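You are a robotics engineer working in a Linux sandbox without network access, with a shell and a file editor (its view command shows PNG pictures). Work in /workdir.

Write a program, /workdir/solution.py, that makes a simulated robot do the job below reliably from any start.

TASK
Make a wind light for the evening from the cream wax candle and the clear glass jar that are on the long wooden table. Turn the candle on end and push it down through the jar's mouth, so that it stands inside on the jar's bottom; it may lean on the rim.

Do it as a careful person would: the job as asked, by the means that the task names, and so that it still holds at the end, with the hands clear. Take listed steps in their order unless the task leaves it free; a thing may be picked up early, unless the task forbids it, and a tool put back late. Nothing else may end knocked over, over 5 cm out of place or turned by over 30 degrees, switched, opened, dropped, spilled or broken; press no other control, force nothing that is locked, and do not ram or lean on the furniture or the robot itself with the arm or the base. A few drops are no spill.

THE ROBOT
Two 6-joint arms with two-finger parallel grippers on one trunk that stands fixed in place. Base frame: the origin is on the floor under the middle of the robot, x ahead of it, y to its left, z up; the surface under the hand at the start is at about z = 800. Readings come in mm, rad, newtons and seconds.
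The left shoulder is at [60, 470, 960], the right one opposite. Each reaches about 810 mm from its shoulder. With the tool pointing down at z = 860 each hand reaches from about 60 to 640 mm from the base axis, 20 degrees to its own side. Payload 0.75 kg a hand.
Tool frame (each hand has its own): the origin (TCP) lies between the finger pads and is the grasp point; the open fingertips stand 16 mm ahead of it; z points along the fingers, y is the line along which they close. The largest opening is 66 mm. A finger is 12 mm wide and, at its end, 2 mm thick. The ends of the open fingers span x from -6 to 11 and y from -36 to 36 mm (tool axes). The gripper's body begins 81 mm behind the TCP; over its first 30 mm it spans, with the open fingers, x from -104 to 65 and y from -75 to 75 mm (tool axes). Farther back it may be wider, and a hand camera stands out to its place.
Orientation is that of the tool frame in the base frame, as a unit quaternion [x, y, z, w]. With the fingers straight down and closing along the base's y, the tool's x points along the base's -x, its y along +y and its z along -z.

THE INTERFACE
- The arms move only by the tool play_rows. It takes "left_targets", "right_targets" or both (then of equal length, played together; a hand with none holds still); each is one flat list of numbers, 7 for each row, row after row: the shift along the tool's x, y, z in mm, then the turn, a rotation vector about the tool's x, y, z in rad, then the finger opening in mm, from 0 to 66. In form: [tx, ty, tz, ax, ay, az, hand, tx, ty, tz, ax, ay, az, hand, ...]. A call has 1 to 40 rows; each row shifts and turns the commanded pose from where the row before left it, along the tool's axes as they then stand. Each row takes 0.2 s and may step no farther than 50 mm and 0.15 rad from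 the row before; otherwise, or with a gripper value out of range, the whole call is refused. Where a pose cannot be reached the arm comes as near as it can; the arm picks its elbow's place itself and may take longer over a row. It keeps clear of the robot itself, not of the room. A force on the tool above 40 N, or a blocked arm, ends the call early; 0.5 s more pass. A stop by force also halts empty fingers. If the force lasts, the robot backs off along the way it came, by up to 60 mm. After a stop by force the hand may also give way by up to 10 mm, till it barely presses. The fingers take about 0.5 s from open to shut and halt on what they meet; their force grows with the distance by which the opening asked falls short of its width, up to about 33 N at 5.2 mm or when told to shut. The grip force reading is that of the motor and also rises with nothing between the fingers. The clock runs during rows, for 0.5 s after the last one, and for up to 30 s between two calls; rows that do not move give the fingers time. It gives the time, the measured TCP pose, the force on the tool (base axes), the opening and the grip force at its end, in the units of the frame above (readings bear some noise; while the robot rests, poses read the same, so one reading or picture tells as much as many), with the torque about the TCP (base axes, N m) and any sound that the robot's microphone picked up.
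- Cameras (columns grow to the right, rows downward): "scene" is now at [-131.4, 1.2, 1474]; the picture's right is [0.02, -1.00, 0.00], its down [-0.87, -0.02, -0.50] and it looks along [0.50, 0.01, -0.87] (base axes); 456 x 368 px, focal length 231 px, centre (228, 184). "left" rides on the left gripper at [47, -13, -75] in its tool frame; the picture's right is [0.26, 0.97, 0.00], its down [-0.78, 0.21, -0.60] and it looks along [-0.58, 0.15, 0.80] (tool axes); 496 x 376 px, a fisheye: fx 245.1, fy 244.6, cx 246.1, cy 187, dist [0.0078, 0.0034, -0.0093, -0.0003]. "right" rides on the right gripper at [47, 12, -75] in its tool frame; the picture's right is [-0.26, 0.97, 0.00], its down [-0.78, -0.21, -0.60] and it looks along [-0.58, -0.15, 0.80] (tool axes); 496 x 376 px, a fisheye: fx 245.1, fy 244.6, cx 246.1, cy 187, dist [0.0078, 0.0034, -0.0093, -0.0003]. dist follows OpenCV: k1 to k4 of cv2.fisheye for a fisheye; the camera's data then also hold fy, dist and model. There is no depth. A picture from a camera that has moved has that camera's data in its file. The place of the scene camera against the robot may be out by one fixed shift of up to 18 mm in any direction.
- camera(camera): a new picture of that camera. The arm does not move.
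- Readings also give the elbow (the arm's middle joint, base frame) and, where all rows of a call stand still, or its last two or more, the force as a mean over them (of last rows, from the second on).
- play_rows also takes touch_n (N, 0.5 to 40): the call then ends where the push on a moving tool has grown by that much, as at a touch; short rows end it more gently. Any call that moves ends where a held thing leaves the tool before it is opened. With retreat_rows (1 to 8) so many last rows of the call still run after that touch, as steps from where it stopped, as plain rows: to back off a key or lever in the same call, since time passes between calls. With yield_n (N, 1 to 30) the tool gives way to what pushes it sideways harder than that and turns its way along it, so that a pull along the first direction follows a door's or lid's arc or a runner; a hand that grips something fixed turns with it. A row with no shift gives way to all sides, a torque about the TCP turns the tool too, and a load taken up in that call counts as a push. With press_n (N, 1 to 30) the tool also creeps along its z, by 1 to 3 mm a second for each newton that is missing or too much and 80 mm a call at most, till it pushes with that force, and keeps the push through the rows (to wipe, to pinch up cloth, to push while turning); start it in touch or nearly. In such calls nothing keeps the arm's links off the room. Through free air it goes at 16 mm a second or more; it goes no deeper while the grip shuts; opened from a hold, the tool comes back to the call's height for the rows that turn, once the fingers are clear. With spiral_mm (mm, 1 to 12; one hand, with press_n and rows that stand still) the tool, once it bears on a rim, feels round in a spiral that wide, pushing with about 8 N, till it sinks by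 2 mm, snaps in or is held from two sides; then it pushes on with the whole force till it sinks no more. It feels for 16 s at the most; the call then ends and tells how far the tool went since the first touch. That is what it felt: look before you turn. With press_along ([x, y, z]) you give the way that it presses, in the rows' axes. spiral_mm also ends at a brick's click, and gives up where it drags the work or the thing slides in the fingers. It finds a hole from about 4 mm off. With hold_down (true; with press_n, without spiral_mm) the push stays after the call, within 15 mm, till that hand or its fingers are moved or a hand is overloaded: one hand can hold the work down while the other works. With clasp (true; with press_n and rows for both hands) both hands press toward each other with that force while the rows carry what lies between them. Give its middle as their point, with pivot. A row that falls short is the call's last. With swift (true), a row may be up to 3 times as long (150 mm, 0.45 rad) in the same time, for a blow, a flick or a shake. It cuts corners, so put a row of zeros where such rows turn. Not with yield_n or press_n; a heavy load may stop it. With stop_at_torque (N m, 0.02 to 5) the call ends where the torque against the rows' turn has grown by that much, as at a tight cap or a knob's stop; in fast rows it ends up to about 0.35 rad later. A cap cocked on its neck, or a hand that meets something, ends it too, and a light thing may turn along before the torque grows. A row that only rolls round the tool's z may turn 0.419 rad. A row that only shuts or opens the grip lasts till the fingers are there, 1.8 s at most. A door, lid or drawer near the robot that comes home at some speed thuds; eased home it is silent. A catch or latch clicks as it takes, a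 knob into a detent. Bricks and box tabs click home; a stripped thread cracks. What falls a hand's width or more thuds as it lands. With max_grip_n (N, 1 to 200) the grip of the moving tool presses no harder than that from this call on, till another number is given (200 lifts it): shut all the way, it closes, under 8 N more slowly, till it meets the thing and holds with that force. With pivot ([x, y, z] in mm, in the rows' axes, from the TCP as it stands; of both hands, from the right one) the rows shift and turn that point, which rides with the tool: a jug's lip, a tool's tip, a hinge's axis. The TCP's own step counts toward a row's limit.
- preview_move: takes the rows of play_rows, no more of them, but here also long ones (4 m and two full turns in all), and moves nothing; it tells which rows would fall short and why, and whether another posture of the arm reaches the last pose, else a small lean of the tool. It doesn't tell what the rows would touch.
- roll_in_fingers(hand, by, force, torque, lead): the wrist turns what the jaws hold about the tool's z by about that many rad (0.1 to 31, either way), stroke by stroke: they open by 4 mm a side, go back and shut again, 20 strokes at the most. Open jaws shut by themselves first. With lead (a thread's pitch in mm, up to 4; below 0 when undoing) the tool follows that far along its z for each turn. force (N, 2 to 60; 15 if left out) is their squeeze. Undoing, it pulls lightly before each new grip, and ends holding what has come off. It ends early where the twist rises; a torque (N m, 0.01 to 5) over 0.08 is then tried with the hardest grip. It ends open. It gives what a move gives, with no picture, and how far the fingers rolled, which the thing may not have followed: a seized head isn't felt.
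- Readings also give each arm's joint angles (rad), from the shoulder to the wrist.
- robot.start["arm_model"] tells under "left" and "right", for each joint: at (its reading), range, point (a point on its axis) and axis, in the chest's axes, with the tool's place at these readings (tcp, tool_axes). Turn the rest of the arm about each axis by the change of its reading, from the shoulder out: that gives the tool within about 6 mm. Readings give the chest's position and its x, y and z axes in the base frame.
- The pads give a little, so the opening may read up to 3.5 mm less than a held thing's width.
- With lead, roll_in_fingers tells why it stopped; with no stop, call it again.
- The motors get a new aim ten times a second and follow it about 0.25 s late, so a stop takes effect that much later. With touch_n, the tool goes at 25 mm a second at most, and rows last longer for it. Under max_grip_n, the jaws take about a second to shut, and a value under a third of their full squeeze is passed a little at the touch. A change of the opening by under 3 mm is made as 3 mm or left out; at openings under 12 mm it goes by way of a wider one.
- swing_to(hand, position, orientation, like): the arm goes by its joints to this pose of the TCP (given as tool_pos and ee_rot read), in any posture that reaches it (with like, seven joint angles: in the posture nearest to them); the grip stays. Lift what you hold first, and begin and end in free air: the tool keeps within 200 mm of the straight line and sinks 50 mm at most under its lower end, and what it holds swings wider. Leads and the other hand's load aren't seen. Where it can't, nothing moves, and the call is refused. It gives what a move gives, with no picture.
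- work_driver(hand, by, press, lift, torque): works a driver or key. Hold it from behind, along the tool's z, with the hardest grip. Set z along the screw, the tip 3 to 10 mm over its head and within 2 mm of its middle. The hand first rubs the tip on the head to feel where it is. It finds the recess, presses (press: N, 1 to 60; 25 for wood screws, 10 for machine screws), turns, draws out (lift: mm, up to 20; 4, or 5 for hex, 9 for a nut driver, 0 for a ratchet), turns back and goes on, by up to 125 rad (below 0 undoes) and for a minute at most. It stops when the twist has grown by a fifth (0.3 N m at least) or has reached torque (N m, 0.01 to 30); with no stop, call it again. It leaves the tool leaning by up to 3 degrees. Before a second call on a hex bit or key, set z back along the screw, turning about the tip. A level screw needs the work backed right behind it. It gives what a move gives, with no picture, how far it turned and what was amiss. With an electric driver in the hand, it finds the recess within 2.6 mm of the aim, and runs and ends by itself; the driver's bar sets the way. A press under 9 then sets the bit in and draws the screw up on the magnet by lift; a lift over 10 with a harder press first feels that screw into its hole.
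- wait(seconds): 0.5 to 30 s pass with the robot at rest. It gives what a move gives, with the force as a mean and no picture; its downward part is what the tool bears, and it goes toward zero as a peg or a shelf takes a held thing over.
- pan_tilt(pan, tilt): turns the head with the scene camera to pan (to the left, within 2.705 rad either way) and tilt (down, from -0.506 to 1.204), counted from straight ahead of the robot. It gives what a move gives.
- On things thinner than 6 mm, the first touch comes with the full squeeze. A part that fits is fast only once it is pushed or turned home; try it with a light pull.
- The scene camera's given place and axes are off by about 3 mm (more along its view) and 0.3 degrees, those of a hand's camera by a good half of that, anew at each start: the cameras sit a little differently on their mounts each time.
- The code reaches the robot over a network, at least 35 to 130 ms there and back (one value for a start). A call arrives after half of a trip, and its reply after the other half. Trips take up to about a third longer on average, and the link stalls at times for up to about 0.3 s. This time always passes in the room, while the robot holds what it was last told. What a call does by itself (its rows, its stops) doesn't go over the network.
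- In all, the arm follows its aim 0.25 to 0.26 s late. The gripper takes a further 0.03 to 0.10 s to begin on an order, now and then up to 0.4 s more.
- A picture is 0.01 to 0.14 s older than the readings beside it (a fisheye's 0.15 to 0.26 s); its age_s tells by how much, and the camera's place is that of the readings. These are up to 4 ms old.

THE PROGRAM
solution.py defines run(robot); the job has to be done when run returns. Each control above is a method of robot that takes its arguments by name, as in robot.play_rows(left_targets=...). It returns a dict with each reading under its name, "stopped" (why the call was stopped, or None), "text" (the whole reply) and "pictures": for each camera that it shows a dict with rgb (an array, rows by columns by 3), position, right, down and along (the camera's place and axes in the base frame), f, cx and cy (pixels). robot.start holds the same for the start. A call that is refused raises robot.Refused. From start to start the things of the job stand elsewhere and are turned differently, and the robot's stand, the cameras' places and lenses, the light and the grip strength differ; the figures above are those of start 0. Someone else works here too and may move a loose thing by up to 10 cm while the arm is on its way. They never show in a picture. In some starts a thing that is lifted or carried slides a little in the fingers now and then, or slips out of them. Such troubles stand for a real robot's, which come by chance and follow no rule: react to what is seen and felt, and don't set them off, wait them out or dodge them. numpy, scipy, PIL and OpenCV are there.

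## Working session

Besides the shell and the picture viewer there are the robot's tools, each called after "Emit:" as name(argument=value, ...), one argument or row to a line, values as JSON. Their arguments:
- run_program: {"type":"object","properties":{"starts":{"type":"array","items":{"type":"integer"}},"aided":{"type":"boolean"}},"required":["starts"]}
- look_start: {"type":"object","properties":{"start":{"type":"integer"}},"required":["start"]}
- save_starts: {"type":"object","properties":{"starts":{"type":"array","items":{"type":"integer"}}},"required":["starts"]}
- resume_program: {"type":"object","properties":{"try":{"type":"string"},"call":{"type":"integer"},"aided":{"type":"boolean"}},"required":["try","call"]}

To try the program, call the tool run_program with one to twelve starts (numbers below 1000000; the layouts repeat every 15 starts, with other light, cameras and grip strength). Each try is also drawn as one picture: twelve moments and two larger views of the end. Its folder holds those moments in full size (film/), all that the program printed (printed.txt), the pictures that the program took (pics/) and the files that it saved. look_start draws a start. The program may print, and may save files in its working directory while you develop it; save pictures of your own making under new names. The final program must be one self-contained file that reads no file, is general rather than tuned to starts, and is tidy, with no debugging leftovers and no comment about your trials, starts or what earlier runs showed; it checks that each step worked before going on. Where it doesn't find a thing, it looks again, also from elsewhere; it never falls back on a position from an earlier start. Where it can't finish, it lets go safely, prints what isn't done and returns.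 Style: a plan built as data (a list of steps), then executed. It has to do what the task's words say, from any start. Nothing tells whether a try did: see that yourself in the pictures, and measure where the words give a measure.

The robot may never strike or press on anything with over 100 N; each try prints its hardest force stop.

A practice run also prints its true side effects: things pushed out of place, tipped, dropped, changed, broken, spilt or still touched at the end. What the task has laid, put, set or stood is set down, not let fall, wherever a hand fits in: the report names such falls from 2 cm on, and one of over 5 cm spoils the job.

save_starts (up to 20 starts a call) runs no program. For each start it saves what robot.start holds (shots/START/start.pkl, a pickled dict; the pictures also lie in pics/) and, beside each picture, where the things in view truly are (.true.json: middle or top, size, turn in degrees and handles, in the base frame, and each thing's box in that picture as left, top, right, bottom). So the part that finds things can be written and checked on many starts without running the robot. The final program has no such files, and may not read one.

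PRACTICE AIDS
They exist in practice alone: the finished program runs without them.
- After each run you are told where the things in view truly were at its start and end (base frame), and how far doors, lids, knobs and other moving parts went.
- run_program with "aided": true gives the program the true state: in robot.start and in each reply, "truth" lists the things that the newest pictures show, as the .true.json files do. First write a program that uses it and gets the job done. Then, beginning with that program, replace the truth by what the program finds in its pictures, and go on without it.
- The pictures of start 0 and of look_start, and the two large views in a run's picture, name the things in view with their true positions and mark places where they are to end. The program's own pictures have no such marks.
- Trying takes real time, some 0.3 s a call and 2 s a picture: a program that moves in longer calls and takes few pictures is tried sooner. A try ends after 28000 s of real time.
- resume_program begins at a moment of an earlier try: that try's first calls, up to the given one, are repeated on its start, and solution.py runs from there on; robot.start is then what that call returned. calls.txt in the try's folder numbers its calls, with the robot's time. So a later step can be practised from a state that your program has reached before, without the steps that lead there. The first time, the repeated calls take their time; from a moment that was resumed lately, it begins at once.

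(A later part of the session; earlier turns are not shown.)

```bash
cd /workdir; sed -e 's/array//g; s/  */ /g' runs/004_start0/out.txt | cut -c1-170 | sed -n '6,45p'; echo; sed -e 's/array//g; s/  */ /g' runs/004_start3/out.txt | grep -A16 -m1 '## grip' | cut -c1-200
```

```text
 candle_in_jar [4] False [([58., 67., 44., 11.]), ([ 65., 89., 89., -19.]), ([ 62., 78., 100., -1.])] 0.1s
 search_lying_candle [4] <[ 293.8 -162.8 808.7] x[ -3. 100. -0.]> [([100., 100., 100., 70.])] 0.1s
## hover_over_candle call 4 ['right', '<[ 293.8 -162.8 808.7] x[ -3. 100. -0.]>', '0.24434609527920614']
 play r 21 t 12.3 [ 298.4 -290.1 968.2] lag [ 1.4 -0.9 5.3] F [2.1, 0.0, 7.5] w 65.9
 track_lying_candle [6] <[ 287.7 -169.1 814.1] x[ -5. 100. -5.]> [([ 88., 100., 0., 47.]), ([ 90., 100., 100., 44.])] 0.1s
## close_in call 6 ['right', '0.24434609527920614']
 play r 6 t 14.3 [ 292. -227.7 886.9] lag [2.8 0.6 6.2] F [1.0, -0.8, 6.1] w 65.9
 track_lying_candle [8] <[ 291.8 -166.3 808. ] x[ -4. 100. -5.]> [([100., 100., 100., 61.])] 0.0s
 play r 3 t 15.6 [ 294.2 -224.7 846.4] lag [2.6 2.2 7.1] F [2.8, 2.7, 7.1] w 46.1
 track_lying_candle [10] <[ 294.1 -164.9 806.2] x[ -4. 100. -3.]> [([100., 100., 100., 47.])] 0.0s
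## grip_candle call 10 ['right', '0.24434609527920614']
 play r 3 t 16.8 [ 295.8 -224.9 822.2] lag [1.8 2.4 5.8] F [1.6, 2.1, 6.5] w 46.1
 play r 1 t 17.6 [ 295.7 -225.2 819.7] lag [1.7 2.1 6.3] F [1.3, 2.2, 7.0] w 46.1
 play r 1 t 18.4 [ 296.2 -224.7 818.2] lag [2.2 2.5 7.8] F [1.2, 0.8, 12.7] w 46.2
 play r 1 t 19.1 [ 296.6 -224.8 818.1] lag [ 2.7 2.4 10.7] F [0.7, -3.2, 25.9] w 46.8
 play r 1 t 19.9 [ 297.2 -224.9 818. ] lag [ 3.6 2.4 13.6] F [-1.7, -8.6, 34.6] w 47.0
 track_lying_candle [16] <[ 295. -164.2 808.1] x[ -4. 100. -2.]> [([73., 0., 33., 27.]), ([100., 100., 100., 52.])] 0.0s
 play r 3 t 20.8 [ 297.6 -223.8 818.3] lag [0. 0. 0.] F [-1.5, -2.7, 3.6] w 43.3
Setback: stopped in row 1 (right hand): the force on the tool passed its limit at 78 N (the readings are from after the stop); the commanded pose is now the measured one.
## draw_back call 17 []
 play r 3 t 22.0 [ 292.1 -225.3 817.8] lag [-5.5 -1.5 -0.5] F [-2.4, -2.6, 1.1] w 46.8
 play r 11 t 24.7 [ 294.1 -223.8 969.1] lag [ -3.5 0. -10.9] F [-0.6, 0.3, -9.1] w 46.8
## survey call 19 []
 play r 21 t 29.5 [ 336.4 -426. 1093. ] lag [ 6.4 4. -7. ] F [0.3, 0.3, -9.4] w 65.8
 search_jar [22] [414.6 70.2 800. ] [] 0.2s
 candle_in_jar [22] False [([54., 56., 67., 7.]), ([ 67., 100., 89., -20.]), ([ 50., 100., 100., 3.])] 0.1s
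 search_lying_candle [22] <[ 284.8 -161.3 808.7] x[ 0. 100. -0.]> [([100., 100., 100., 67.])] 0.1s
## hover_over_candle call 22 ['right', '<[ 284.8 -161.3 808.7] x[ 0. 100. -0.]>', '0.24434609527920614']
 play r 20 t 35.6 [ 285.1 -288.6 961.8] lag [ 0.7 -0.8 -1.1] F [10.5, 4.7, 3.7] w 65.8
 track_lying_candle [24] <[ 278.7 -167.3 814.4] x[ -3. 100. -6.]> [([ 92., 100., 100., 50.])] 0.0s
## close_in call 24 ['right', '0.24434609527920614']
 play r 5 t 37.5 [ 276.4 -228.1 891.4] lag [-3.1 -1.5 3.7] F [2.6, 0.1, 7.9] w 65.8
 track_lying_candle [26] <[ 283.6 -164. 809.3] x[ -1. 100. -4.]> [([ 94., 100., 100., 60.])] 0.0s
 play r 3 t 38.8 [ 283.6 -222.1 847.8] lag [-4. 0.4 5. ] F [1.7, 3.0, 7.1] w 45.8
 track_lying_candle [28] <[ 285.6 -163.8 806.2] x[ -1. 100. -3.]> [([ 98., 100., 100., 48.])] 0.0s
 play r 1 t 39.6 [ 286.8 -223.5 842.1] lag [-3.7 0.9 4.3] F [0.8, 1.4, 5.8] w 45.8
 track_lying_candle [30] <[ 285.9 -164.4 808.5] x[ -2. 100. -3.]> [([100., 100., 100., 53.])] 0.0s
## grip_candle call 30 ['right', '0.24434609527920614']
 play r 3 t 40.9 [ 287.7 -224.8 827. ] lag [-2.9 0.7 5.2] F [2.0, 2.4, 6.7] w 45.8
 play r 1 t 41.7 [ 287.4 -224.7 823. ] lag [-3.2 0.8 4.2] F [2.7, 2.1, 7.3] w 45.8

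## grip_candle call 20 ['right', '0.12217304763960307']
 play r 3 t 26.9 [ 298. -332.7 828. ] lag [3.8 1.6 5.5] F [3.2, 2.5, 7.3] w 45.9
 play r 1 t 27.7 [ 298.1 -332.8 825.5] lag [3.9 1.5 6. ] F [2.3, 2.5, 7.8] w 45.9
 play r 1 t 28.6 [ 298.1 -332.9 822.1] lag [3.9 1.3 5.6] F [1.8, 2.0, 7.3] w 45.9
 play r 1 t 29.4 [ 297.8 -333.1 818.3] lag [3.6 1.1 4.8] F [2.8, 1.8, 6.6] w 45.9
 play r 1 t 30.2 [ 297.9 -333.1 817. ] lag [3.7 1. 6.5] F [0.8, 0.4, 16.2] w 45.9
 play r 1 t 31.1 [ 298. -333.1 816.9] lag [3.7 0.8 9.4] F [-3.7, -2.1, 30.8] w 45.6
 play r 1 t 32.2 [ 298. -332.9 817. ] lag [0. 0. 0.] F [-4.6, -1.3, 5.5] w 45.6
Setback: stopped in row 1 (right hand): the force on the tool passed its limit at 51 N (the readings are from after the stop); the commanded pose is now the measured one.
## draw_back call 27 []
 play r 11 t 35.0 [ 295.2 -334.3 969.1] lag [-2.8 -1.4 -9.3] F [0.1, 0.7, -9.8] w 45.9
## survey call 28 []
 play r 7 t 37.2 [ 326.2 -430.9 1098.2] lag [-3.8 -0.9 -1.8] F [-10.3, -1.5, -10.4] w 66.0
 search_jar [31] [ 428.1 -138.3 800. ] [] 0.2s
 candle_in_jar [31] False [([ 71., 100., 89., -5.]), ([ 62., 89., 100., -6.]), ([ 62., 100., 100., -1.])] 0.1s
 search_lying_candle [31] <[ 360.2 -310.6 808.7] x[90. 44. -0.]> [([100., 100., 100., 70.])] 0.1s
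## hover_over_candle call 31 ['right', '<[ 360.2 -310.6 808.7] x[90. 44. -0.]>', '0.12217304763960307']
```

```bash
cd /workdir && wc -l dev/src.py dev/tail.py && sed -n 1,420p dev/src.py
```

```text
  906 dev/src.py
   60 dev/tail.py
  966 total
"""Make a wind light: pick up the candle, turn it on end and stand it in the glass jar.

Each round looks at the table, builds a plan as a list of steps and executes it. A step whose
check fails raises Setback; the arms then draw back and the next round plans afresh.
Lengths are in mm and angles in rad.
"""
from collections import namedtuple
from itertools import product

import cv2
import numpy as np
from scipy import ndimage
from scipy.spatial.transform import Rotation

UP = np.array([0.0, 0.0, 1.0])
TABLE_Z = 800.0
LENGTH, CORNER, FLAT = 180.0, 10.0, 8.66   # six-sided candle: length, axis to corner, axis to face
JAR_RADIUS, MOUTH_RADIUS, JAR_HEIGHT, JAR_FLOOR = 44.0, 39.0, 116.0, 6.0
WALL = 4.0                                 # the tint of the glass begins this far inside its outline
RIM_Z = TABLE_Z + JAR_HEIGHT

SIDES = {"left": 1, "right": -1}
OPEN, AJAR = 66.0, 46.0                    # finger openings
INSET = 32.0                               # from the candle's top end to the grip
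PAD_AHEAD = 9.0                            # from the TCP to the held candle's axis
TILTS = np.radians([14, 21, 7, 28])        # leans of the hand along the candle, best first
HEAD_POSES = [(0.0, 0.95), (0.45, 0.8), (-0.45, 1.1)]
ROUNDS = 10


class Setback(Exception):
    """A step's check failed."""


# ---------------------------------------------------------------- geometry

def unit(v):
    return v / np.linalg.norm(v, axis=-1, keepdims=True)


def heading(azimuth):
    return np.stack([np.cos(azimuth), np.sin(azimuth), np.zeros_like(azimuth)], axis=-1)


def azimuth(v):
    return np.arctan2(v[1], v[0])


def wrap(angle):
    return (angle + np.pi) % (2 * np.pi) - np.pi


def turn(rotvec):
    return Rotation.from_rotvec(rotvec).as_matrix()


def turn_between(a, b):
    """The rotation vector from axes a to axes b, in a."""
    return Rotation.from_matrix(a.T @ b).as_rotvec()


def frame(z, x):
    """Axes with the given z and an x as near to the given one as it can be."""
    z = unit(z)
    x = unit(x - (x @ z) * z)
    return np.column_stack([x, np.cross(z, x), z])


def grid(*values):
    return np.stack(np.meshgrid(*values, indexing="ij"), axis=-1).reshape(-1, len(values)).astype(float)


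def span(half, step):
    return np.arange(-round(half / step), round(half / step) + 1) * step


def level(v):
    return v * [1, 1, 0]


class Pose(namedtuple("Pose", "at axes")):
    """A place and its axes (columns). A candle's x runs from its top end to its foot."""

    def place(self, points):
        return self.at + points @ self.axes.T

    def carrying(self, local):
        return Pose(self.place(local.at), self.axes @ local.axes)

    def inverse(self):
        return Pose(-self.at @ self.axes, self.axes.T)

    def shifted(self, by):
        return Pose(self.at + by, self.axes)

    def backed(self, distance):
        return self.shifted(-distance * self.axes[:, 2])


def candle_pose(centre, along, up=UP):
    return Pose(centre, frame(along, np.cross(up, along))[:, [2, 0, 1]])


def foot(candle):
    return candle.at + LENGTH / 2 * candle.axes[:, 0]


SPINE = grid(span(LENGTH / 2, 15), [0], [0])
HAND_HULL = np.vstack([grid([-6, 11], [-36, 36], [16]), grid([-15, 15], [-48, 48], [-15]),
                       grid([-25, 25], [-68, -35, 35, 68], [-45]),
                       grid(np.linspace(-104, 65, 8), span(75, 25), [-81, -111])])


def jar_gap(points, jar):
    """The least distance between the points and the jar."""
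    beside = np.linalg.norm(level(points - jar), axis=1) - JAR_RADIUS
    return np.hypot(np.maximum(beside, 0), np.maximum(points[:, 2] - RIM_Z, 0)).min()


class Arm:
    """Kinematics of an arm: a base turn, two pitching links and a three-joint wrist."""

    def __init__(self, model, chest):
        self.reading, self.range = np.array(model["at"]), np.array(model["range"])
        self.points, self.axes = np.array(model["point"]) + chest, np.array(model["axis"], float)
        self.tool = Pose(np.array(model["tcp"]) + chest,
                         Rotation.from_matrix(np.array(model["tool_axes"]).T).as_matrix())
        self.shoulder, elbow, wrist = self.points[[1, 3, 5]]
        upper, fore = elbow - self.shoulder, wrist - elbow
        self.upper, self.fore, self.hand = np.linalg.norm([upper, fore, self.tool.at - wrist], axis=1)
        out = np.cross(self.axes[1], UP)
        self.angles = azimuth(out), np.arctan2(upper @ out, upper[2]), np.arctan2(fore @ out, fore[2])
        self.senses = np.sign([self.axes[0, 2], self.axes[4] @ fore, self.axes[6] @ self.tool.axes[:, 2]])

    def forward(self, joints):
        at, axes = self.tool
        for i in (6, 5, 4, 3, 1, 0):
            swing = turn(unit(self.axes[i]) * (joints[i] - self.reading[i]))
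            at, axes = self.points[i] + swing @ (at - self.points[i]), swing @ axes
        return Pose(at, axes)

    def joints(self, pose):
        """Joint angles for a pose, elbow up and wrist bent forward; None where it is out of reach."""
        to_wrist = pose.backed(self.hand).at - self.shoulder
        far = np.linalg.norm(to_wrist)
        if not abs(self.upper - self.fore) < far < self.upper + self.fore:
            return None
        base, lean = azimuth(to_wrist), np.arccos(to_wrist[2] / far)
        upper = lean - np.arccos((self.upper ** 2 + far ** 2 - self.fore ** 2) / (2 * self.upper * far))
        fore = lean + np.arccos((self.fore ** 2 + far ** 2 - self.upper ** 2) / (2 * self.fore * far))
        wrist = (turn(UP * base) @ turn([0, fore, 0])).T @ pose.axes
        base, upper, fore = wrap(np.subtract((base, upper, fore), self.angles))
        return np.array([self.reading[0] + self.senses[0] * base, self.reading[1] + upper, 0.0,
                         self.reading[3] + fore - upper, self.senses[1] * azimuth(wrist[:, 2]),
                         np.arccos(np.clip(wrist[2, 2], -1, 1)),
                         self.senses[2] * np.arctan2(wrist[2, 1], -wrist[2, 0])])

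    def ease(self, *poses):
        """Room to spare (about mm) from full stretch, joint limits and a straight wrist; below 0 is too little."""
        spare = []
        for pose in poses:
            joints = self.joints(pose)
            if joints is None:
                return -100.0
            slack = self.upper + self.fore - np.linalg.norm(pose.backed(self.hand).at - self.shoulder)
            limits = np.delete(np.minimum(joints - self.range[:, 0], self.range[:, 1] - joints), 2)
            spare += [slack - 12, 100 * (joints[5] - 0.3), 100 * (limits.min() - 0.12)]
        return min(spare)


# ---------------------------------------------------------------- seeing

class View:
    """A picture with its camera, as brightness and as two colour ratios."""

    def __init__(self, picture):
        self.lens = picture
        self.eye = np.array(picture["position"], float)
        self.axes = np.array([picture[name] for name in ("right", "down", "along")], float)
        rgb = picture["rgb"].astype(np.float32)
        self.light = rgb[..., 1:].mean(axis=2)
        red, green, blue = np.log(cv2.GaussianBlur(rgb, (0, 0), 0.8) + 8).transpose(2, 0, 1)
        self.red = red - green
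        self.green = green - (red + blue) / 2   # wood and glare are alike in this; the glass stands out

    def project(self, points):
        lens, local = self.lens, (points - self.eye) @ self.axes.T
        if "dist" in lens:
            off_axis = np.maximum(np.hypot(local[..., 0], local[..., 1]), 1e-9)
            angle = np.arctan2(off_axis, local[..., 2])
            scale = angle * np.polyval([*lens["dist"][::-1], 1], np.minimum(angle, 1.3) ** 2) / off_axis
        else:
            scale = 1 / np.maximum(local[..., 2], 1e-3)
        return local[..., :2] * scale[..., None] * [lens["f"], lens.get("fy", lens["f"])] + [lens["cx"], lens["cy"]]

    @staticmethod
    def sample(image, pixels):
        return ndimage.map_coordinates(image, [pixels[..., 1], pixels[..., 0]], order=1)

    def at(self, image, points):
        return self.sample(image, self.project(points))

    def across(self, point):
        """Two directions square to the line of sight to a point: a level one and an upward one."""
        sight = unit(point - self.eye)
        side = unit(np.cross(sight, UP))
        return np.array([side, np.cross(side, sight)])


def bar_scores(view, centres, directions):
    """How much each candidate looks like a bright bar as long and as wide as the candle."""
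    stations = np.r_[-LENGTH / 2 - 16, span(LENGTH / 2 - 10, 16), LENGTH / 2 + 16]
    spine = centres[:, None] + directions[:, None] * stations[:, None]
    side = unit(np.cross(directions, centres - view.eye))[:, None]
    core, one, other = (np.log(view.at(view.light, spine + side * off) + 20) for off in (0, -16, 16))
    ridge = np.clip(core - np.maximum(one, other), -0.2, 0.6) + 0.05 * np.clip(2 * core - one - other, 0, 2)
    return ridge[:, 1:-1].mean(axis=1) - 0.3 * np.maximum(ridge[:, [0, -1]], 0).max(axis=1)


def contrast(view, candle):
    return bar_scores(view, candle.at[None], candle.axes.T[:1])[0]


def outline(view, candle):
    """The candle's outline: points in its own axes, their pixels, outward normals and parts (0 sides, ±1 ends)."""
    eye = candle.inverse().place(view.eye)
    corners = CORNER * heading(np.arange(7) * np.pi / 3)[:, [2, 0, 1]]
    facing = unit(corners[:-1] + corners[1:]) @ eye > FLAT
    axis = np.array([LENGTH / 2, 0, 0])
    marks = []
    for k in range(6):
        if facing[k] != facing[k - 1]:
            marks += [(corners[k] + t * axis, axis, 0) for t in np.linspace(-0.94, 0.94, 24)]
        edge = corners[k + 1] - corners[k]
        for end in (-1, 1):
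            if facing[k] != (end * eye[0] > LENGTH / 2):
                marks += [(corners[k] + t * edge + end * axis, edge, end) for t in (0.25, 0.5, 0.75)]
    points, tangents, parts = map(np.array, zip(*marks))
    pixels = view.project(candle.place(points))
    normals = unit((view.project(candle.place(points + unit(tangents))) - pixels)[:, ::-1] * [1, -1] + 1e-9)
    core = view.project(candle.place(points * [0.96, 0, 0]))
    return points, pixels, normals * np.sign(np.sum(normals * (pixels - core), axis=1))[:, None], parts


def edge_strength(view, pixels, normals):
    """From 0 to 1: how clearly the picture gets darker along the normals."""
    inner, outer = (view.sample(view.light, pixels + step * normals) for step in (-1.3, 1.3))
    return np.clip(np.log((inner + 15) / (outer + 15)) / 0.25, 0, 1) * (outer > 3)


def fit_candle(view, guess, spread):
    """Pull the candle's outline onto the picture's edges.

    spread says how far the guess may be off along and about its own axes. Gives the pose and
    the share of the outline that lies on an edge, for the sides, the top end and the foot.
    """
    spread = np.array(spread, float)

    def pose(x):
        return guess.carrying(Pose(x[:3], turn(x[3:])))

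    def pull(x, reach, with_ends):
        points, pixels, normals, parts = outline(view, pose(x))

        def outward(x):
            return np.sum(normals * view.project(pose(x).place(points)), axis=1)

        offsets = span(reach + 3, 0.25)
        profile = np.sqrt(view.sample(view.light, pixels[:, None] + offsets[:, None] * normals[:, None]))
        fall, offsets = -ndimage.gaussian_filter1d(profile, 3, axis=1, order=1)[:, 12:-12], offsets[12:-12]
        found = offsets[np.argmax(fall * np.exp(-0.5 * (offsets / reach) ** 2), axis=1)]
        weight = edge_strength(view, pixels + found[:, None] * normals, normals)
        weight *= (np.abs(found) < offsets[-1]) & (with_ends | (parts == 0))
        edges = outward(x) + found
        for _ in range(4):
            now = outward(x)
            slopes = np.column_stack([outward(x + 1e-3 * step) - now for step in np.diag(spread)]) * 1e3
            trusted = slopes.T * weight / (1 + ((edges - now) / (0.35 * reach)) ** 2)
            x = x + spread * np.linalg.solve(trusted @ slopes + np.eye(6), trusted @ (edges - now) - x / spread)
        on_edge = (weight > 0.3) & (np.abs(edges - outward(x)) < 1.5)
        return x, np.array([on_edge[parts == part].sum() / max(np.sum(parts == part), 1) for part in (0, -1, 1)])

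    def seek_end(candle, end):
        points, _, normals, parts = outline(view, candle)
        slides = span(2 * spread[0], 0.5)
        pixels = view.project(candle.place(points[parts == end]) + slides[:, None, None] * candle.axes[:, 0])
        strength = ndimage.gaussian_filter1d(edge_strength(view, pixels, normals[parts == end]).mean(axis=1), 1.5)
        best = np.argmax(strength - 0.1 * np.abs(slides) / slides[-1])
        return slides[best], strength[best]

    half_width = CORNER * view.lens["f"] / np.linalg.norm(guess.at - view.eye)
    x = np.zeros(6)
    for share in (0.8, 0.5, 0.3):
        x, _ = pull(x, max(share * half_width, 2.0), False)
    candle = pose(x)
    slides, strengths = np.transpose([seek_end(candle, end) for end in (-1, 1)])
    centre = candle.at + np.average(slides, weights=strengths ** 3 + 1e-6) * candle.axes[:, 0]
    if strengths.min() > 0.5:
        centre = view.eye + (centre - view.eye) * LENGTH / (LENGTH + slides[1] - slides[0])
    x[:3] = guess.inverse().place(centre)
    for reach in (3.0, 2.5, 2.0):
        x, seen = pull(x, reach, True)
    return pose(x), seen


def find_candle(view, centres, directions, spread, up=UP, tries=3):
    """Fit the most bar-like of the candidates; gives the best pose and how much of its outline is seen."""
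    scores = bar_scores(view, centres, directions)
    fits = []
    while len(fits) < tries and np.isfinite(scores.max()):
        k = scores.argmax()
        fits.append(fit_candle(view, candle_pose(centres[k], directions[k], up), spread))
        if fits[-1][1].min() > 0.85 and scores[k] > 0.3:
            break
        ends_apart = np.linalg.norm(centres - centres[k], axis=1) + \
            LENGTH / 2 * np.linalg.norm(directions - directions[k], axis=1)
        scores[ends_apart < 14] = -np.inf
    return max(fits, key=lambda fit: fit[1] @ [2, 1, 1] + 4 * contrast(view, fit[0]))


def table_spots(step):
    """Places on the table's plane that an arm may reach."""
    return grid(np.arange(170, 800, step), span(620, step), [TABLE_Z])


def search_lying_candle(view):
    """The candle anywhere on the table, or None."""
    spots = table_spots(7) + UP * FLAT
    surround = cv2.medianBlur(view.light.astype(np.uint8), 25).astype(np.float32)
    spots = spots[view.at(view.light, spots) > 1.2 * view.at(surround, spots) + 10]
    if not len(spots):
        return None
    directions = heading(np.radians(np.arange(0, 180, 5)))
    candle, seen = find_candle(view, np.repeat(spots, len(directions), axis=0), np.tile(directions, (len(spots), 1)),
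                               (10, 10, 8, 0.01, 0.02, 0.1), tries=6)
    if contrast(view, candle) < 0.3 or seen[0] < 0.6 or seen[1:].mean() < 0.45:
        return None
    on_table = view.eye + (candle.at - view.eye) * (view.eye[2] - TABLE_Z - FLAT) / (view.eye[2] - candle.at[2])
    return candle_pose(on_table, unit(level(candle.axes[:, 0])))


def track_lying_candle(view, expected, leeway):
    """The candle within leeway of where it is expected, or None."""
    options = grid(span(leeway, 8), span(leeway, 3), span(0.2, 0.03))
    candle, seen = find_candle(view, expected.place(level(options)), heading(options[:, 2]) @ expected.axes.T,
                               (15, 15, 10, 0.07, 0.07, 0.1))
    return candle if seen[0] > 0.65 and seen[1:].min() > 0.4 else None


def track_held_candle(view, tool, hold):
    """The candle in the tool's axes, allowing for a slide and a turn between the fingers, or None."""
    options = grid(span(16, 8), span(6, 3), span(0.6, 0.05))
    lever = (hold.at - PAD_AHEAD * UP) @ hold.axes[:, 0]
    directions = Rotation.from_rotvec(options[:, 2:] * [0, 1, 0]).apply(hold.axes[:, 0])
    centres = hold.at - lever * hold.axes[:, 0] + (lever + options[:, :1]) * directions + options[:, 1:2] * UP
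    unmoved = fit_candle(view, tool.carrying(hold), (12, 3, 5, 0.2, 0.1, 0.03))
    candle, seen = unmoved if unmoved[1].min() > 0.75 else max(
        unmoved, find_candle(view, tool.place(centres), directions @ tool.axes.T, (12, 3, 5, 0.2, 0.1, 0.03),
                             up=tool.axes @ hold.axes[:, 2]), key=lambda fit: fit[1] @ [2, 1, 1])
    return tool.inverse().carrying(candle) if seen[0] > 0.55 and seen[1:].min() > 0.3 else None


def track_upright_candle(view, expected):
    """The foot of the upright candle, at its expected distance from the camera, or None."""
    side, upward = view.across(expected.at)
    options = grid(span(60, 3), span(48, 6), span(0.18, 0.03))
    candle, seen = find_candle(view, expected.at + options[:, :2] @ [side, upward],
                               unit(expected.axes[:, 0] + options[:, 2:] * side),
                               (12, 10, 10, 0.01, 0.08, 0.08), up=expected.axes[:, 2])
    if seen[0] < 0.45 or seen[2] < 0.4:
        return None
    return view.eye + unit(foot(candle) - view.eye) * np.linalg.norm(foot(expected) - view.eye)


def candle_in_jar(view, jar):
    """Whether the candle is seen to stand on the jar's floor and to come out through its mouth."""
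    room = grid(span(30, 5), span(30, 5), [0])
    room = room[np.linalg.norm(room, axis=1) <= 30]
    feet = jar + UP * JAR_FLOOR + np.repeat(room, len(room), axis=0)
    directions = unit(feet - jar - UP * JAR_HEIGHT - np.tile(room, (len(room), 1)))
    candle, seen = find_candle(view, feet - LENGTH / 2 * directions, directions, (6, 6, 6, 0.01, 0.06, 0.06),
                               up=view.eye - jar)
    off = view.across(jar) @ (foot(candle) - jar - UP * JAR_FLOOR)
    return contrast(view, candle) > 0.33 and seen[0] > 0.5 and np.linalg.norm(off) < JAR_RADIUS


# The jar's outline from obliquely above, as (to the side, toward the camera, height).
JAR_OUTLINE = np.array([(40 * np.sin(a), 40 * np.cos(a), 8) for a in np.radians(span(75, 25))] +
                       [(s * JAR_RADIUS, 0, z) for s in (-1, 1) for z in (25, 42, 59, 76, 92)] +
                       [(MOUTH_RADIUS * np.sin(a), -MOUTH_RADIUS * np.cos(a), JAR_HEIGHT)
                        for a in np.radians(span(75, 25))])


def jar_scores(view, bases, depths):
    """From 0 to 1: how much greener the picture is inside the jar's outline than outside it."""
    middles = (bases + UP * JAR_HEIGHT / 2)[:, None]
    sight = unit(middles - view.eye)
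    toward = -unit(level(sight))
    edge = bases[:, None] + JAR_OUTLINE[:, :1] * np.cross(UP, toward) + JAR_OUTLINE[:, 1:2] * toward + \
        JAR_OUTLINE[:, 2:] * UP
    outward = unit(np.cross(sight, np.cross(edge - middles, sight)))
    usual = np.median(view.at(view.green, bases))
    green = np.maximum(view.green, usual - 0.06)
    inside, outside = (np.mean([view.at(green, edge + (s * d - WALL) * outward) for d in depths], axis=0)
                       for s in (-1, 1))
    return np.tanh(np.maximum(inside - outside, -0.04) / 0.09).mean(axis=1)


def find_jar(view, bases, steps):
    """The best of the candidate places for the jar's base, refined along the two steps; None if there is no jar."""
    scores = jar_scores(view, bases, (7, 15))
    if scores.max() < 0.42:
        return None
    bases = bases[scores.argmax()] + grid(span(14, 1), span(14, 1)) @ steps
    scores = jar_scores(view, bases, (2.5, 5, 8))
    return np.average(bases, axis=0, weights=np.maximum(scores - 0.93 * scores.max(), 0) + 1e-9)


def search_jar(view):
    """The middle of the jar's base anywhere on the table, or None."""
```

```bash
cd /workdir && sed -n 420,906p dev/src.py
```

```text
    """The middle of the jar's base anywhere on the table, or None."""
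    return find_jar(view, table_spots(8), np.eye(3)[:2])


def track_jar(view, expected):
    """The jar's base at its expected distance from a camera whose aim is not well known, or None."""
    steps = view.across(expected + UP * JAR_HEIGHT / 2)
    return find_jar(view, expected + grid(span(72, 6), span(72, 6)) @ steps, steps)


def bare_table(view, points, near):
    """Whether all the points have the colour of the wood round the place near."""
    wood = near + 110 * heading(np.linspace(0, 2 * np.pi, 60))
    red, green = (view.at(image, points) - np.median(view.at(image, wood)) for image in (view.red, view.green))
    bright = view.at(view.light, points) / np.median(view.at(view.light, wood))
    return np.mean((np.abs(red) < 0.17) & (np.abs(green) < 0.06) & (np.abs(np.log(bright + 1e-3)) < 0.7)) > 0.96


# ---------------------------------------------------------------- moving

class Hand:
    """One arm with its gripper and camera. aim is the commanded pose, hold the candle in the tool's axes."""

    def __init__(self, job, side):
        self.job, self.side = job, side
        self.arm = Arm(job.readings["arm_model"][side], np.array(job.readings["chest position"]))
        self.aim, self.opening, self.hold = self.pose(), OPEN, None
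        self.home = Pose(np.array([330.0, 430.0 * SIDES[side], 1100.0]), frame(-UP, heading(np.pi)))

    def read(self, name):
        return self.job.readings[f"{self.side}_{name}"]

    def pose(self):
        return Pose(np.array(self.read("tool_pos")), Rotation.from_quat(self.read("ee_rot")).as_matrix())

    def candle(self):
        return self.pose().carrying(self.hold)

    def grips_candle(self):
        return self.opening == 0 and 2 * FLAT - 6 < self.read("grip_width") < 2 * CORNER + 4

    def hull(self):
        return HAND_HULL if self.hold is None else np.vstack([HAND_HULL, self.hold.place(SPINE)])

    def play(self, poses):
        for first in range(0, len(poses), 40):
            rows = []
            for pose in poses[first:first + 40]:
                rows += [*self.aim.inverse().place(pose.at), *turn_between(self.aim.axes, pose.axes), self.opening]
                self.aim = pose
            stopped = self.job.call("play_rows", **{f"{self.side}_targets": [float(v) for v in rows]})["stopped"]
            if stopped:
                self.aim = self.pose()
            if self.hold is not None and not self.grips_candle():
                self.hold = None
                raise Setback("the candle slipped out of the fingers")
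            if stopped:
                raise Setback(stopped)

    def fingers(self, opening):
        self.opening = opening
        self.play([self.aim] * 3)

    def line(self, goal, step=20.0):
        start = self.aim
        shift, rotvec = goal.at - start.at, turn_between(start.axes, goal.axes)
        rows = int(max(np.linalg.norm(shift) / step, np.linalg.norm(rotvec) / 0.08)) + 1
        self.play([Pose(start.at + shift * t, start.axes @ turn(rotvec * t)) for t in np.arange(1, rows + 1) / rows])

    def shift(self, by, step=20.0):
        self.line(self.aim.shifted(by), step)

    def steer(self, goal, step=20.0):
        """Move so that the measured place comes to the goal, though the soft joints trail the command."""
        self.line(goal.shifted(self.aim.at - self.pose().at), step)

    def travel(self, goal):
        """Go to the goal by the joints, with the hand and its load kept above the jar on the way."""
        start, end = self.arm.joints(self.aim), self.arm.joints(goal)
        if end is None:
            raise Setback("a place is out of reach")
        if start is None:
            start = np.array(self.read("joint angles"))
        hull = self.hull()

        def lowest(pose):
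            return pose.place(hull)[:, 2].min()

        floor, rows = min(RIM_Z + 40, lowest(self.aim), lowest(goal)), 3
        while True:
            t = np.arange(1, rows + 1) / rows
            poses = [self.arm.forward(start + (end - start) * s) for s in t - 0.1 * np.sin(2 * np.pi * t)]
            poses = [pose.shifted(UP * max(0.0, floor - lowest(pose))) for pose in poses]
            haste = max(max(np.linalg.norm(b.at - a.at) / 40, np.linalg.norm(turn_between(a.axes, b.axes)) / 0.13)
                        for a, b in zip([self.aim] + poses, poses))
            if haste <= 1 or rows > 120:
                return self.play(poses)
            rows = int(rows * haste) + 1

    def feel_down(self, depth, step=4.0):
        """Go down by small steps, by depth at the most; True once the tool no longer follows."""
        start = self.pose().at
        heights = [start[2]]
        while heights[-1] > start[2] - depth:
            self.shift(0.3 * level(start - self.pose().at) - UP * step)
            heights.append(self.pose().at[2])
            if len(heights) > 3 and heights[-4] - heights[-1] < 0.8 * step:
                return True
        return False

    def park(self):
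        if np.linalg.norm(self.aim.at - self.home.at) > 5:
            self.opening = OPEN
            self.travel(self.home)


class Job:
    """The robot, its latest readings and what is known of the table."""

    def __init__(self, robot):
        self.robot, self.readings = robot, dict(robot.start)
        self.hands = [Hand(self, side) for side in SIDES]
        self.scene_eye = np.array(robot.start["pictures"]["scene"]["position"])
        self.overview = self.jar = self.candle = None
        self.done = False

    def call(self, control, **arguments):
        try:
            reply = getattr(self.robot, control)(**arguments)
        except self.robot.Refused as refusal:
            for hand in self.hands:
                hand.aim = hand.pose()
            raise Setback(f"{control} was refused: {refusal}") from refusal
        self.readings.update(reply)
        return reply

    def look(self, camera):
        view = View(self.call("camera", camera=camera)["pictures"][camera])
        if camera == "scene":
            self.scene_eye = view.eye
        return view

    def other(self, hand):
        return next(h for h in self.hands if h is not hand)

    def holder(self):
        return next((h for h in self.hands if h.hold is not None), None)

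    def views(self):
        """Pictures of the table, one after the other: by the head from several sides, then by the free hands."""
        for pan, tilt in HEAD_POSES:
            self.call("pan_tilt", pan=pan, tilt=tilt)
            yield self.look("scene")
        for hand in self.hands:
            if hand.hold is None:
                outward = heading(SIDES[hand.side] * 2.3)
                hand.travel(Pose(np.array([300.0, 220.0 * SIDES[hand.side], 1120.0]),
                                 frame(-UP - 0.2 * outward, outward)))
                view = self.look(hand.side)
                hand.park()
                yield view


# ---------------------------------------------------------------- choosing poses

def grasp_pose(candle, tilt):
    along = unit(level(candle.axes[:, 0]))
    grip = candle.at - (LENGTH / 2 - INSET) * candle.axes[:, 0]
    return Pose(grip, frame(along * np.sin(tilt) - UP * np.cos(tilt), -along)).backed(PAD_AHEAD)


def hover_pose(grasp):
    """Above a grasp, with the whole candle in the hand camera's view."""
    return grasp.backed(150).shifted(30 * unit(level(grasp.axes[:, 0])))


def grasp_room(hand, grasp, jar):
    gap = min(jar_gap(grasp.backed(back).place(HAND_HULL), jar) for back in (0, 40, 80))
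    return min(hand.arm.ease(grasp, hover_pose(grasp), grasp.shifted(UP * 150)), gap - 12)


def upright_pose(hold, facing, foot_at):
    """The tool pose that stands the held candle on end at foot_at, with the fingers facing that azimuth."""
    axes = frame(-UP, heading(facing)) @ frame(hold.axes[:, 0], UP).T
    return Pose(foot_at - axes @ foot(hold), axes)


def best_facing(job, hand, hold):
    """(room, azimuth) for putting the candle in, with the hand beside the scene camera's line of sight."""
    options = []
    for aside in np.radians(np.arange(45, 126, 8)):
        facing = azimuth(job.jar - job.scene_eye) - SIDES[hand.side] * aside
        bottom = upright_pose(hold, facing, job.jar + UP * JAR_FLOOR)
        room = hand.arm.ease(bottom, bottom.shifted(UP * 80), bottom.shifted(UP * 145), bottom.backed(70))
        options.append((min(room, 35) - 6 * abs(aside - 1.4), room, facing))
    return max(options)[1:]


def grips(job, hand, candle):
    """All ways for the hand to take the candle, as (room, candle with its foot chosen, tilt)."""
    for sense, tilt in product((1, -1), TILTS):
        taken = candle_pose(candle.at, sense * candle.axes[:, 0])
        yield grasp_room(hand, grasp_pose(taken, tilt), job.jar), taken, tilt


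def jar_room(job, hand, tilt):
    candle = candle_pose(np.zeros(3), heading(0.0))
    return best_facing(job, hand, grasp_pose(candle, tilt).inverse().carrying(candle))[0]


def relay_spot(job, hand, start):
    """(candle pose, tilt) on bare table where the hand can lay it and the hand that reaches the jar can take it."""
    rooms = {(h, tilt): jar_room(job, h, tilt) for h in job.hands for tilt in TILTS}
    taker = max(rooms, key=rooms.get)[0]
    patch = grid(span(LENGTH / 2 + 30, 15), span(45, 15), [-FLAT])
    options = []
    for x, y, yaw in grid(np.arange(280, 521, 40), span(240, 40), np.radians(np.arange(0, 360, 30))):
        candle = candle_pose(np.array([x, y, TABLE_Z + FLAT]), heading(yaw))
        room = min(grasp_room(hand, grasp_pose(candle, TILTS[0]), job.jar), jar_gap(candle.place(SPINE), job.jar) - 50)
        if room > 0 and bare_table(job.overview, candle.place(patch), job.jar):
            room = min(room, max(min(r, max(rooms[taker, tilt], 5)) for r, _, tilt in grips(job, taker, candle)))
            options.append((min(room, 40) - np.linalg.norm(level(candle.at - start)) / 30, candle))
    if not options:
        raise Setback("there is no free place on the table for the candle")
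    return max(options, key=lambda option: option[0])[1]


def watch_pose(job, hand):
    """A pose from which the free hand's camera sees the jar's mouth, square to the scene camera's view."""
    options = []
    for aside, distance, rise in product((0, -0.35, 0.35), (350, 400, 460, 520), np.radians([48, 40, 32, 25])):
        outward = heading(azimuth(job.jar - job.scene_eye) + SIDES[hand.side] * (np.pi / 2 + aside))
        lean = np.radians(68) - rise
        axes = frame(-UP * np.cos(lean) - outward * np.sin(lean), outward)
        eye = job.jar + UP * JAR_HEIGHT + distance * (outward * np.cos(rise) + UP * np.sin(rise))
        pose = Pose(eye - axes @ [47, 0, -75], axes)
        options.append((min(hand.arm.ease(pose), 10) - distance / 30 + 14 * rise - 6 * abs(aside), pose))
    pose = max(options, key=lambda option: option[0])[1]
    return pose if hand.arm.ease(pose) > 0 else None


# ---------------------------------------------------------------- the steps

def hover_over_candle(job, hand, candle, tilt):
    hand.opening = OPEN
    hand.travel(hover_pose(grasp_pose(candle, tilt)))
    job.candle = track_lying_candle(job.look(hand.side), candle, 48)
    if job.candle is None:
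        raise Setback("the candle is not where it was seen")


def close_in(job, hand, tilt):
    """Bring the fingers down round the candle's top end, looking anew at each height."""
    for height, opening, tries in ((60, OPEN, 1), (26, AJAR, 4)):
        for _ in range(tries):
            grasp = grasp_pose(job.candle, tilt)
            if grasp_room(hand, grasp, job.jar) < -12:
                raise Setback("there is no room for the hand at the candle")
            hand.opening = opening
            hand.steer(grasp.shifted(UP * height))
            job.candle = track_lying_candle(job.look(hand.side), job.candle, 24)
            if job.candle is None:
                raise Setback("the candle has gone from under the hand")
            off = (grasp_pose(job.candle, tilt).at - hand.pose().at) @ hand.pose().axes[:, 1]
            if abs(off) < 3:
                break
    if abs(off) > 7:
        raise Setback("the hand does not come to rest over the candle")


def grip_candle(job, hand, tilt):
    grasp = grasp_pose(job.candle, tilt)
    hand.steer(grasp.shifted(UP * 7), step=8)
    hand.feel_down(hand.pose().at[2] - grasp.at[2] + 6, step=3)
    candle = track_lying_candle(job.look(hand.side), job.candle, 12)
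    if candle is None:
        raise Setback("the candle is not between the fingers")
    seen = hand.pose().inverse().carrying(candle)
    hand.aim = hand.aim.shifted(UP * 0)
    hand.fingers(0.0)
    if not hand.grips_candle():
        raise Setback("the fingers missed the candle")
    hand.hold = candle_pose(seen.at * [1, 0, 1], unit(seen.axes[:, 0] * [1, 0, 1]), -UP)


def check_hold(job, hand):
    """Measure how the candle sits in the fingers."""
    view = job.look(hand.side)
    hand.hold = track_held_candle(view, hand.pose(), hand.hold) or hand.hold


def lift_candle(job, hand):
    hand.shift(UP * 45, step=10)
    check_hold(job, hand)
    hand.shift(UP * (RIM_Z + 40 - hand.pose().place(hand.hull())[:, 2].min()))


def lay_candle_down(job, hand, spot):
    grasp = grasp_pose(spot, TILTS[0])
    hand.travel(grasp.shifted(UP * 150))
    hand.steer(grasp.shifted(UP * 22))
    if not hand.feel_down(45):
        raise Setback("the table was not felt under the candle")
    hand.hold = None
    hand.fingers(AJAR)
    hand.line(hand.aim.backed(160))


def turn_on_end(job, hand, facing):
    """Turn the candle upright short of the jar, with its foot above the height of the rim."""
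    poses = [upright_pose(hand.hold, facing, job.jar + UP * (JAR_HEIGHT + 45) - short * heading(facing))
             for short in (120, 80, 40, 0)]
    hand.travel(next((pose for pose in poses if hand.arm.ease(pose) > 0), poses[-1]))
    check_hold(job, hand)


def post_lookout(job, hand):
    pose = watch_pose(job, hand)
    if pose is not None:
        hand.travel(pose)


def foot_offset(job, hand):
    """Where the candle's foot is, from the middle of the jar's base.

    Each camera tells the offset square to its line of sight; the arm's readings fill in the rest.
    """
    expected = hand.candle()
    scene = job.look("scene")
    jar = search_jar(scene)
    if jar is not None and np.linalg.norm(jar - job.jar) > 25:
        job.jar = jar
        raise Setback("the jar has been moved")
    weight = np.diag(1 / np.array([25.0, 25.0, 7.0]) ** 2)
    pull = weight @ (foot(expected) - job.jar)
    lookout = job.look(job.other(hand).side)
    told = 0
    for view, base, error in ((scene, jar, 2.5), (lookout, track_jar(lookout, job.jar), 4.0)):
        if base is not None:
            seen = track_upright_candle(view, expected.shifted(base - job.jar))
            if seen is not None:
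                across = view.across(seen)
                weight += across.T @ across / error ** 2
                pull += across.T @ across @ (seen - base) / error ** 2
                told += 1
    if not told:
        raise Setback("no camera sees both the candle's foot and the jar")
    return np.linalg.solve(weight, pull)


def centre_over_mouth(job, hand, facing):
    hand.line(upright_pose(hand.hold, facing, job.jar + UP * (JAR_HEIGHT + 38)))
    for _ in range(5):
        check_hold(job, hand)
        offset = foot_offset(job, hand)
        if np.linalg.norm(level(offset)) < 7:
            return
        hand.shift(UP * np.clip(JAR_HEIGHT + 30 - offset[2], -8, 40) - level(offset))
    raise Setback("the candle does not come to rest over the jar's mouth")


def enter_mouth(job, hand):
    hand.shift(UP * (RIM_Z + 18 - foot(hand.candle())[2]), step=8)
    if hand.feel_down(foot(hand.candle())[2] - RIM_Z + 22, step=5):
        raise Setback("the candle met the jar's rim")
    check_hold(job, hand)
    offset = level(foot_offset(job, hand))
    if np.linalg.norm(offset) > MOUTH_RADIUS - CORNER:
        raise Setback("the candle is not in the jar's mouth")
    hand.shift(-0.7 * offset)


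def push_to_bottom(job, hand):
    floor = TABLE_Z + JAR_FLOOR
    hand.shift(UP * (floor + 20 - foot(hand.candle())[2]), step=8)
    if not hand.feel_down(foot(hand.candle())[2] - floor + 22):
        raise Setback("the jar's bottom was not felt")
    check_hold(job, hand)
    if abs(foot(hand.candle())[2] - floor) > 20:
        raise Setback("the candle stopped short of the jar's bottom")


def let_go(job, hand):
    hand.hold = None
    hand.fingers(OPEN)
    hand.line(hand.aim.backed(70), step=12)
    hand.shift(UP * 110)


def check_wind_light(job, hand):
    scene = job.look("scene")
    jar = search_jar(scene)
    if jar is None or not candle_in_jar(scene, jar):
        lookout = job.look(hand.side)
        jar = track_jar(lookout, job.jar)
        if jar is None or not candle_in_jar(lookout, jar):
            raise Setback("the candle is not seen standing in the jar")
    job.done = True


def park_hands(job):
    for hand in job.hands:
        if hand.hold is None:
            hand.park()


# ---------------------------------------------------------------- the plan

def survey(job):
    """Find the jar and, unless a hand holds it, the candle."""
    park_hands(job)
    jar = candle = None
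    held = job.holder() is not None
    for view in job.views():
        if job.overview is None:
            job.overview = view
        found = search_jar(view)
        if found is not None and not held and candle_in_jar(view, found):
            job.done = True
            return
        jar = found if jar is None else jar
        if candle is None and not held:
            candle = search_lying_candle(view)
        if jar is not None and (held or candle is not None):
            job.jar, job.candle = jar, candle
            return
    raise Setback(f"the {'jar' if jar is None else 'candle'} is not to be seen")


def picking_steps(hand, candle, tilt):
    return [(hover_over_candle, hand, candle, tilt), (close_in, hand, tilt), (grip_candle, hand, tilt),
            (lift_candle, hand)]


def placing_steps(job, hand, facing):
    lookout = job.other(hand)
    return [(turn_on_end, hand, facing), (post_lookout, lookout), (centre_over_mouth, hand, facing),
            (enter_mouth, hand), (push_to_bottom, hand), (let_go, hand), (check_wind_light, lookout), (park_hands,)]


def make_plan(job):
    """The steps from the present state on, each as (function, arguments...)."""
    if job.done:
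        return []
    hand = job.holder()
    if hand is not None:
        room, facing = best_facing(job, hand, hand.hold)
        if room > -8:
            return placing_steps(job, hand, facing)
        return [(lay_candle_down, hand, relay_spot(job, hand, hand.candle().at))]
    options = [(room, jar_room(job, hand, tilt), hand, candle, tilt)
               for hand in job.hands for room, candle, tilt in grips(job, hand, job.candle) if room > -8]
    if not options:
        raise Setback("no hand can get at the candle")
    direct = [o for o in options if min(o[:2]) > 0]
    _, room, hand, candle, tilt = max(direct or options, key=lambda o: min(*o[:2 if direct else 1], 25)
                                      - 25 * abs(o[4] - TILTS[0]) + jar_gap(grasp_pose(*o[3:]).at[None], job.jar) / 100)
    if direct:
        hold = grasp_pose(candle, tilt).inverse().carrying(candle)
        return picking_steps(hand, candle, tilt) + placing_steps(job, hand, best_facing(job, hand, hold)[1])
    return picking_steps(hand, candle, tilt) + [(lay_candle_down, hand, relay_spot(job, hand, candle.at))]


def draw_back(job):
    """After a setback: open empty fingers and raise the hands clear of the table and the jar."""
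    for hand in job.hands:
        if hand.hold is None and hand.opening < AJAR:
            hand.fingers(AJAR)
        rise = RIM_Z + 45 - hand.pose().place(hand.hull())[:, 2].min()
        if rise > 15:
            hand.shift(UP * rise, step=15)


def run(robot):
    job = Job(robot)
    for _ in range(ROUNDS):
        try:
            draw_back(job)
            survey(job)
            for step, *arguments in make_plan(job):
                step(job, *arguments)
        except Setback as setback:
            print(f"Setback: {setback}.")
        if job.done:
            print("The candle stands in the jar.")
            return
    print("Not done: the candle does not stand in the jar.")
```

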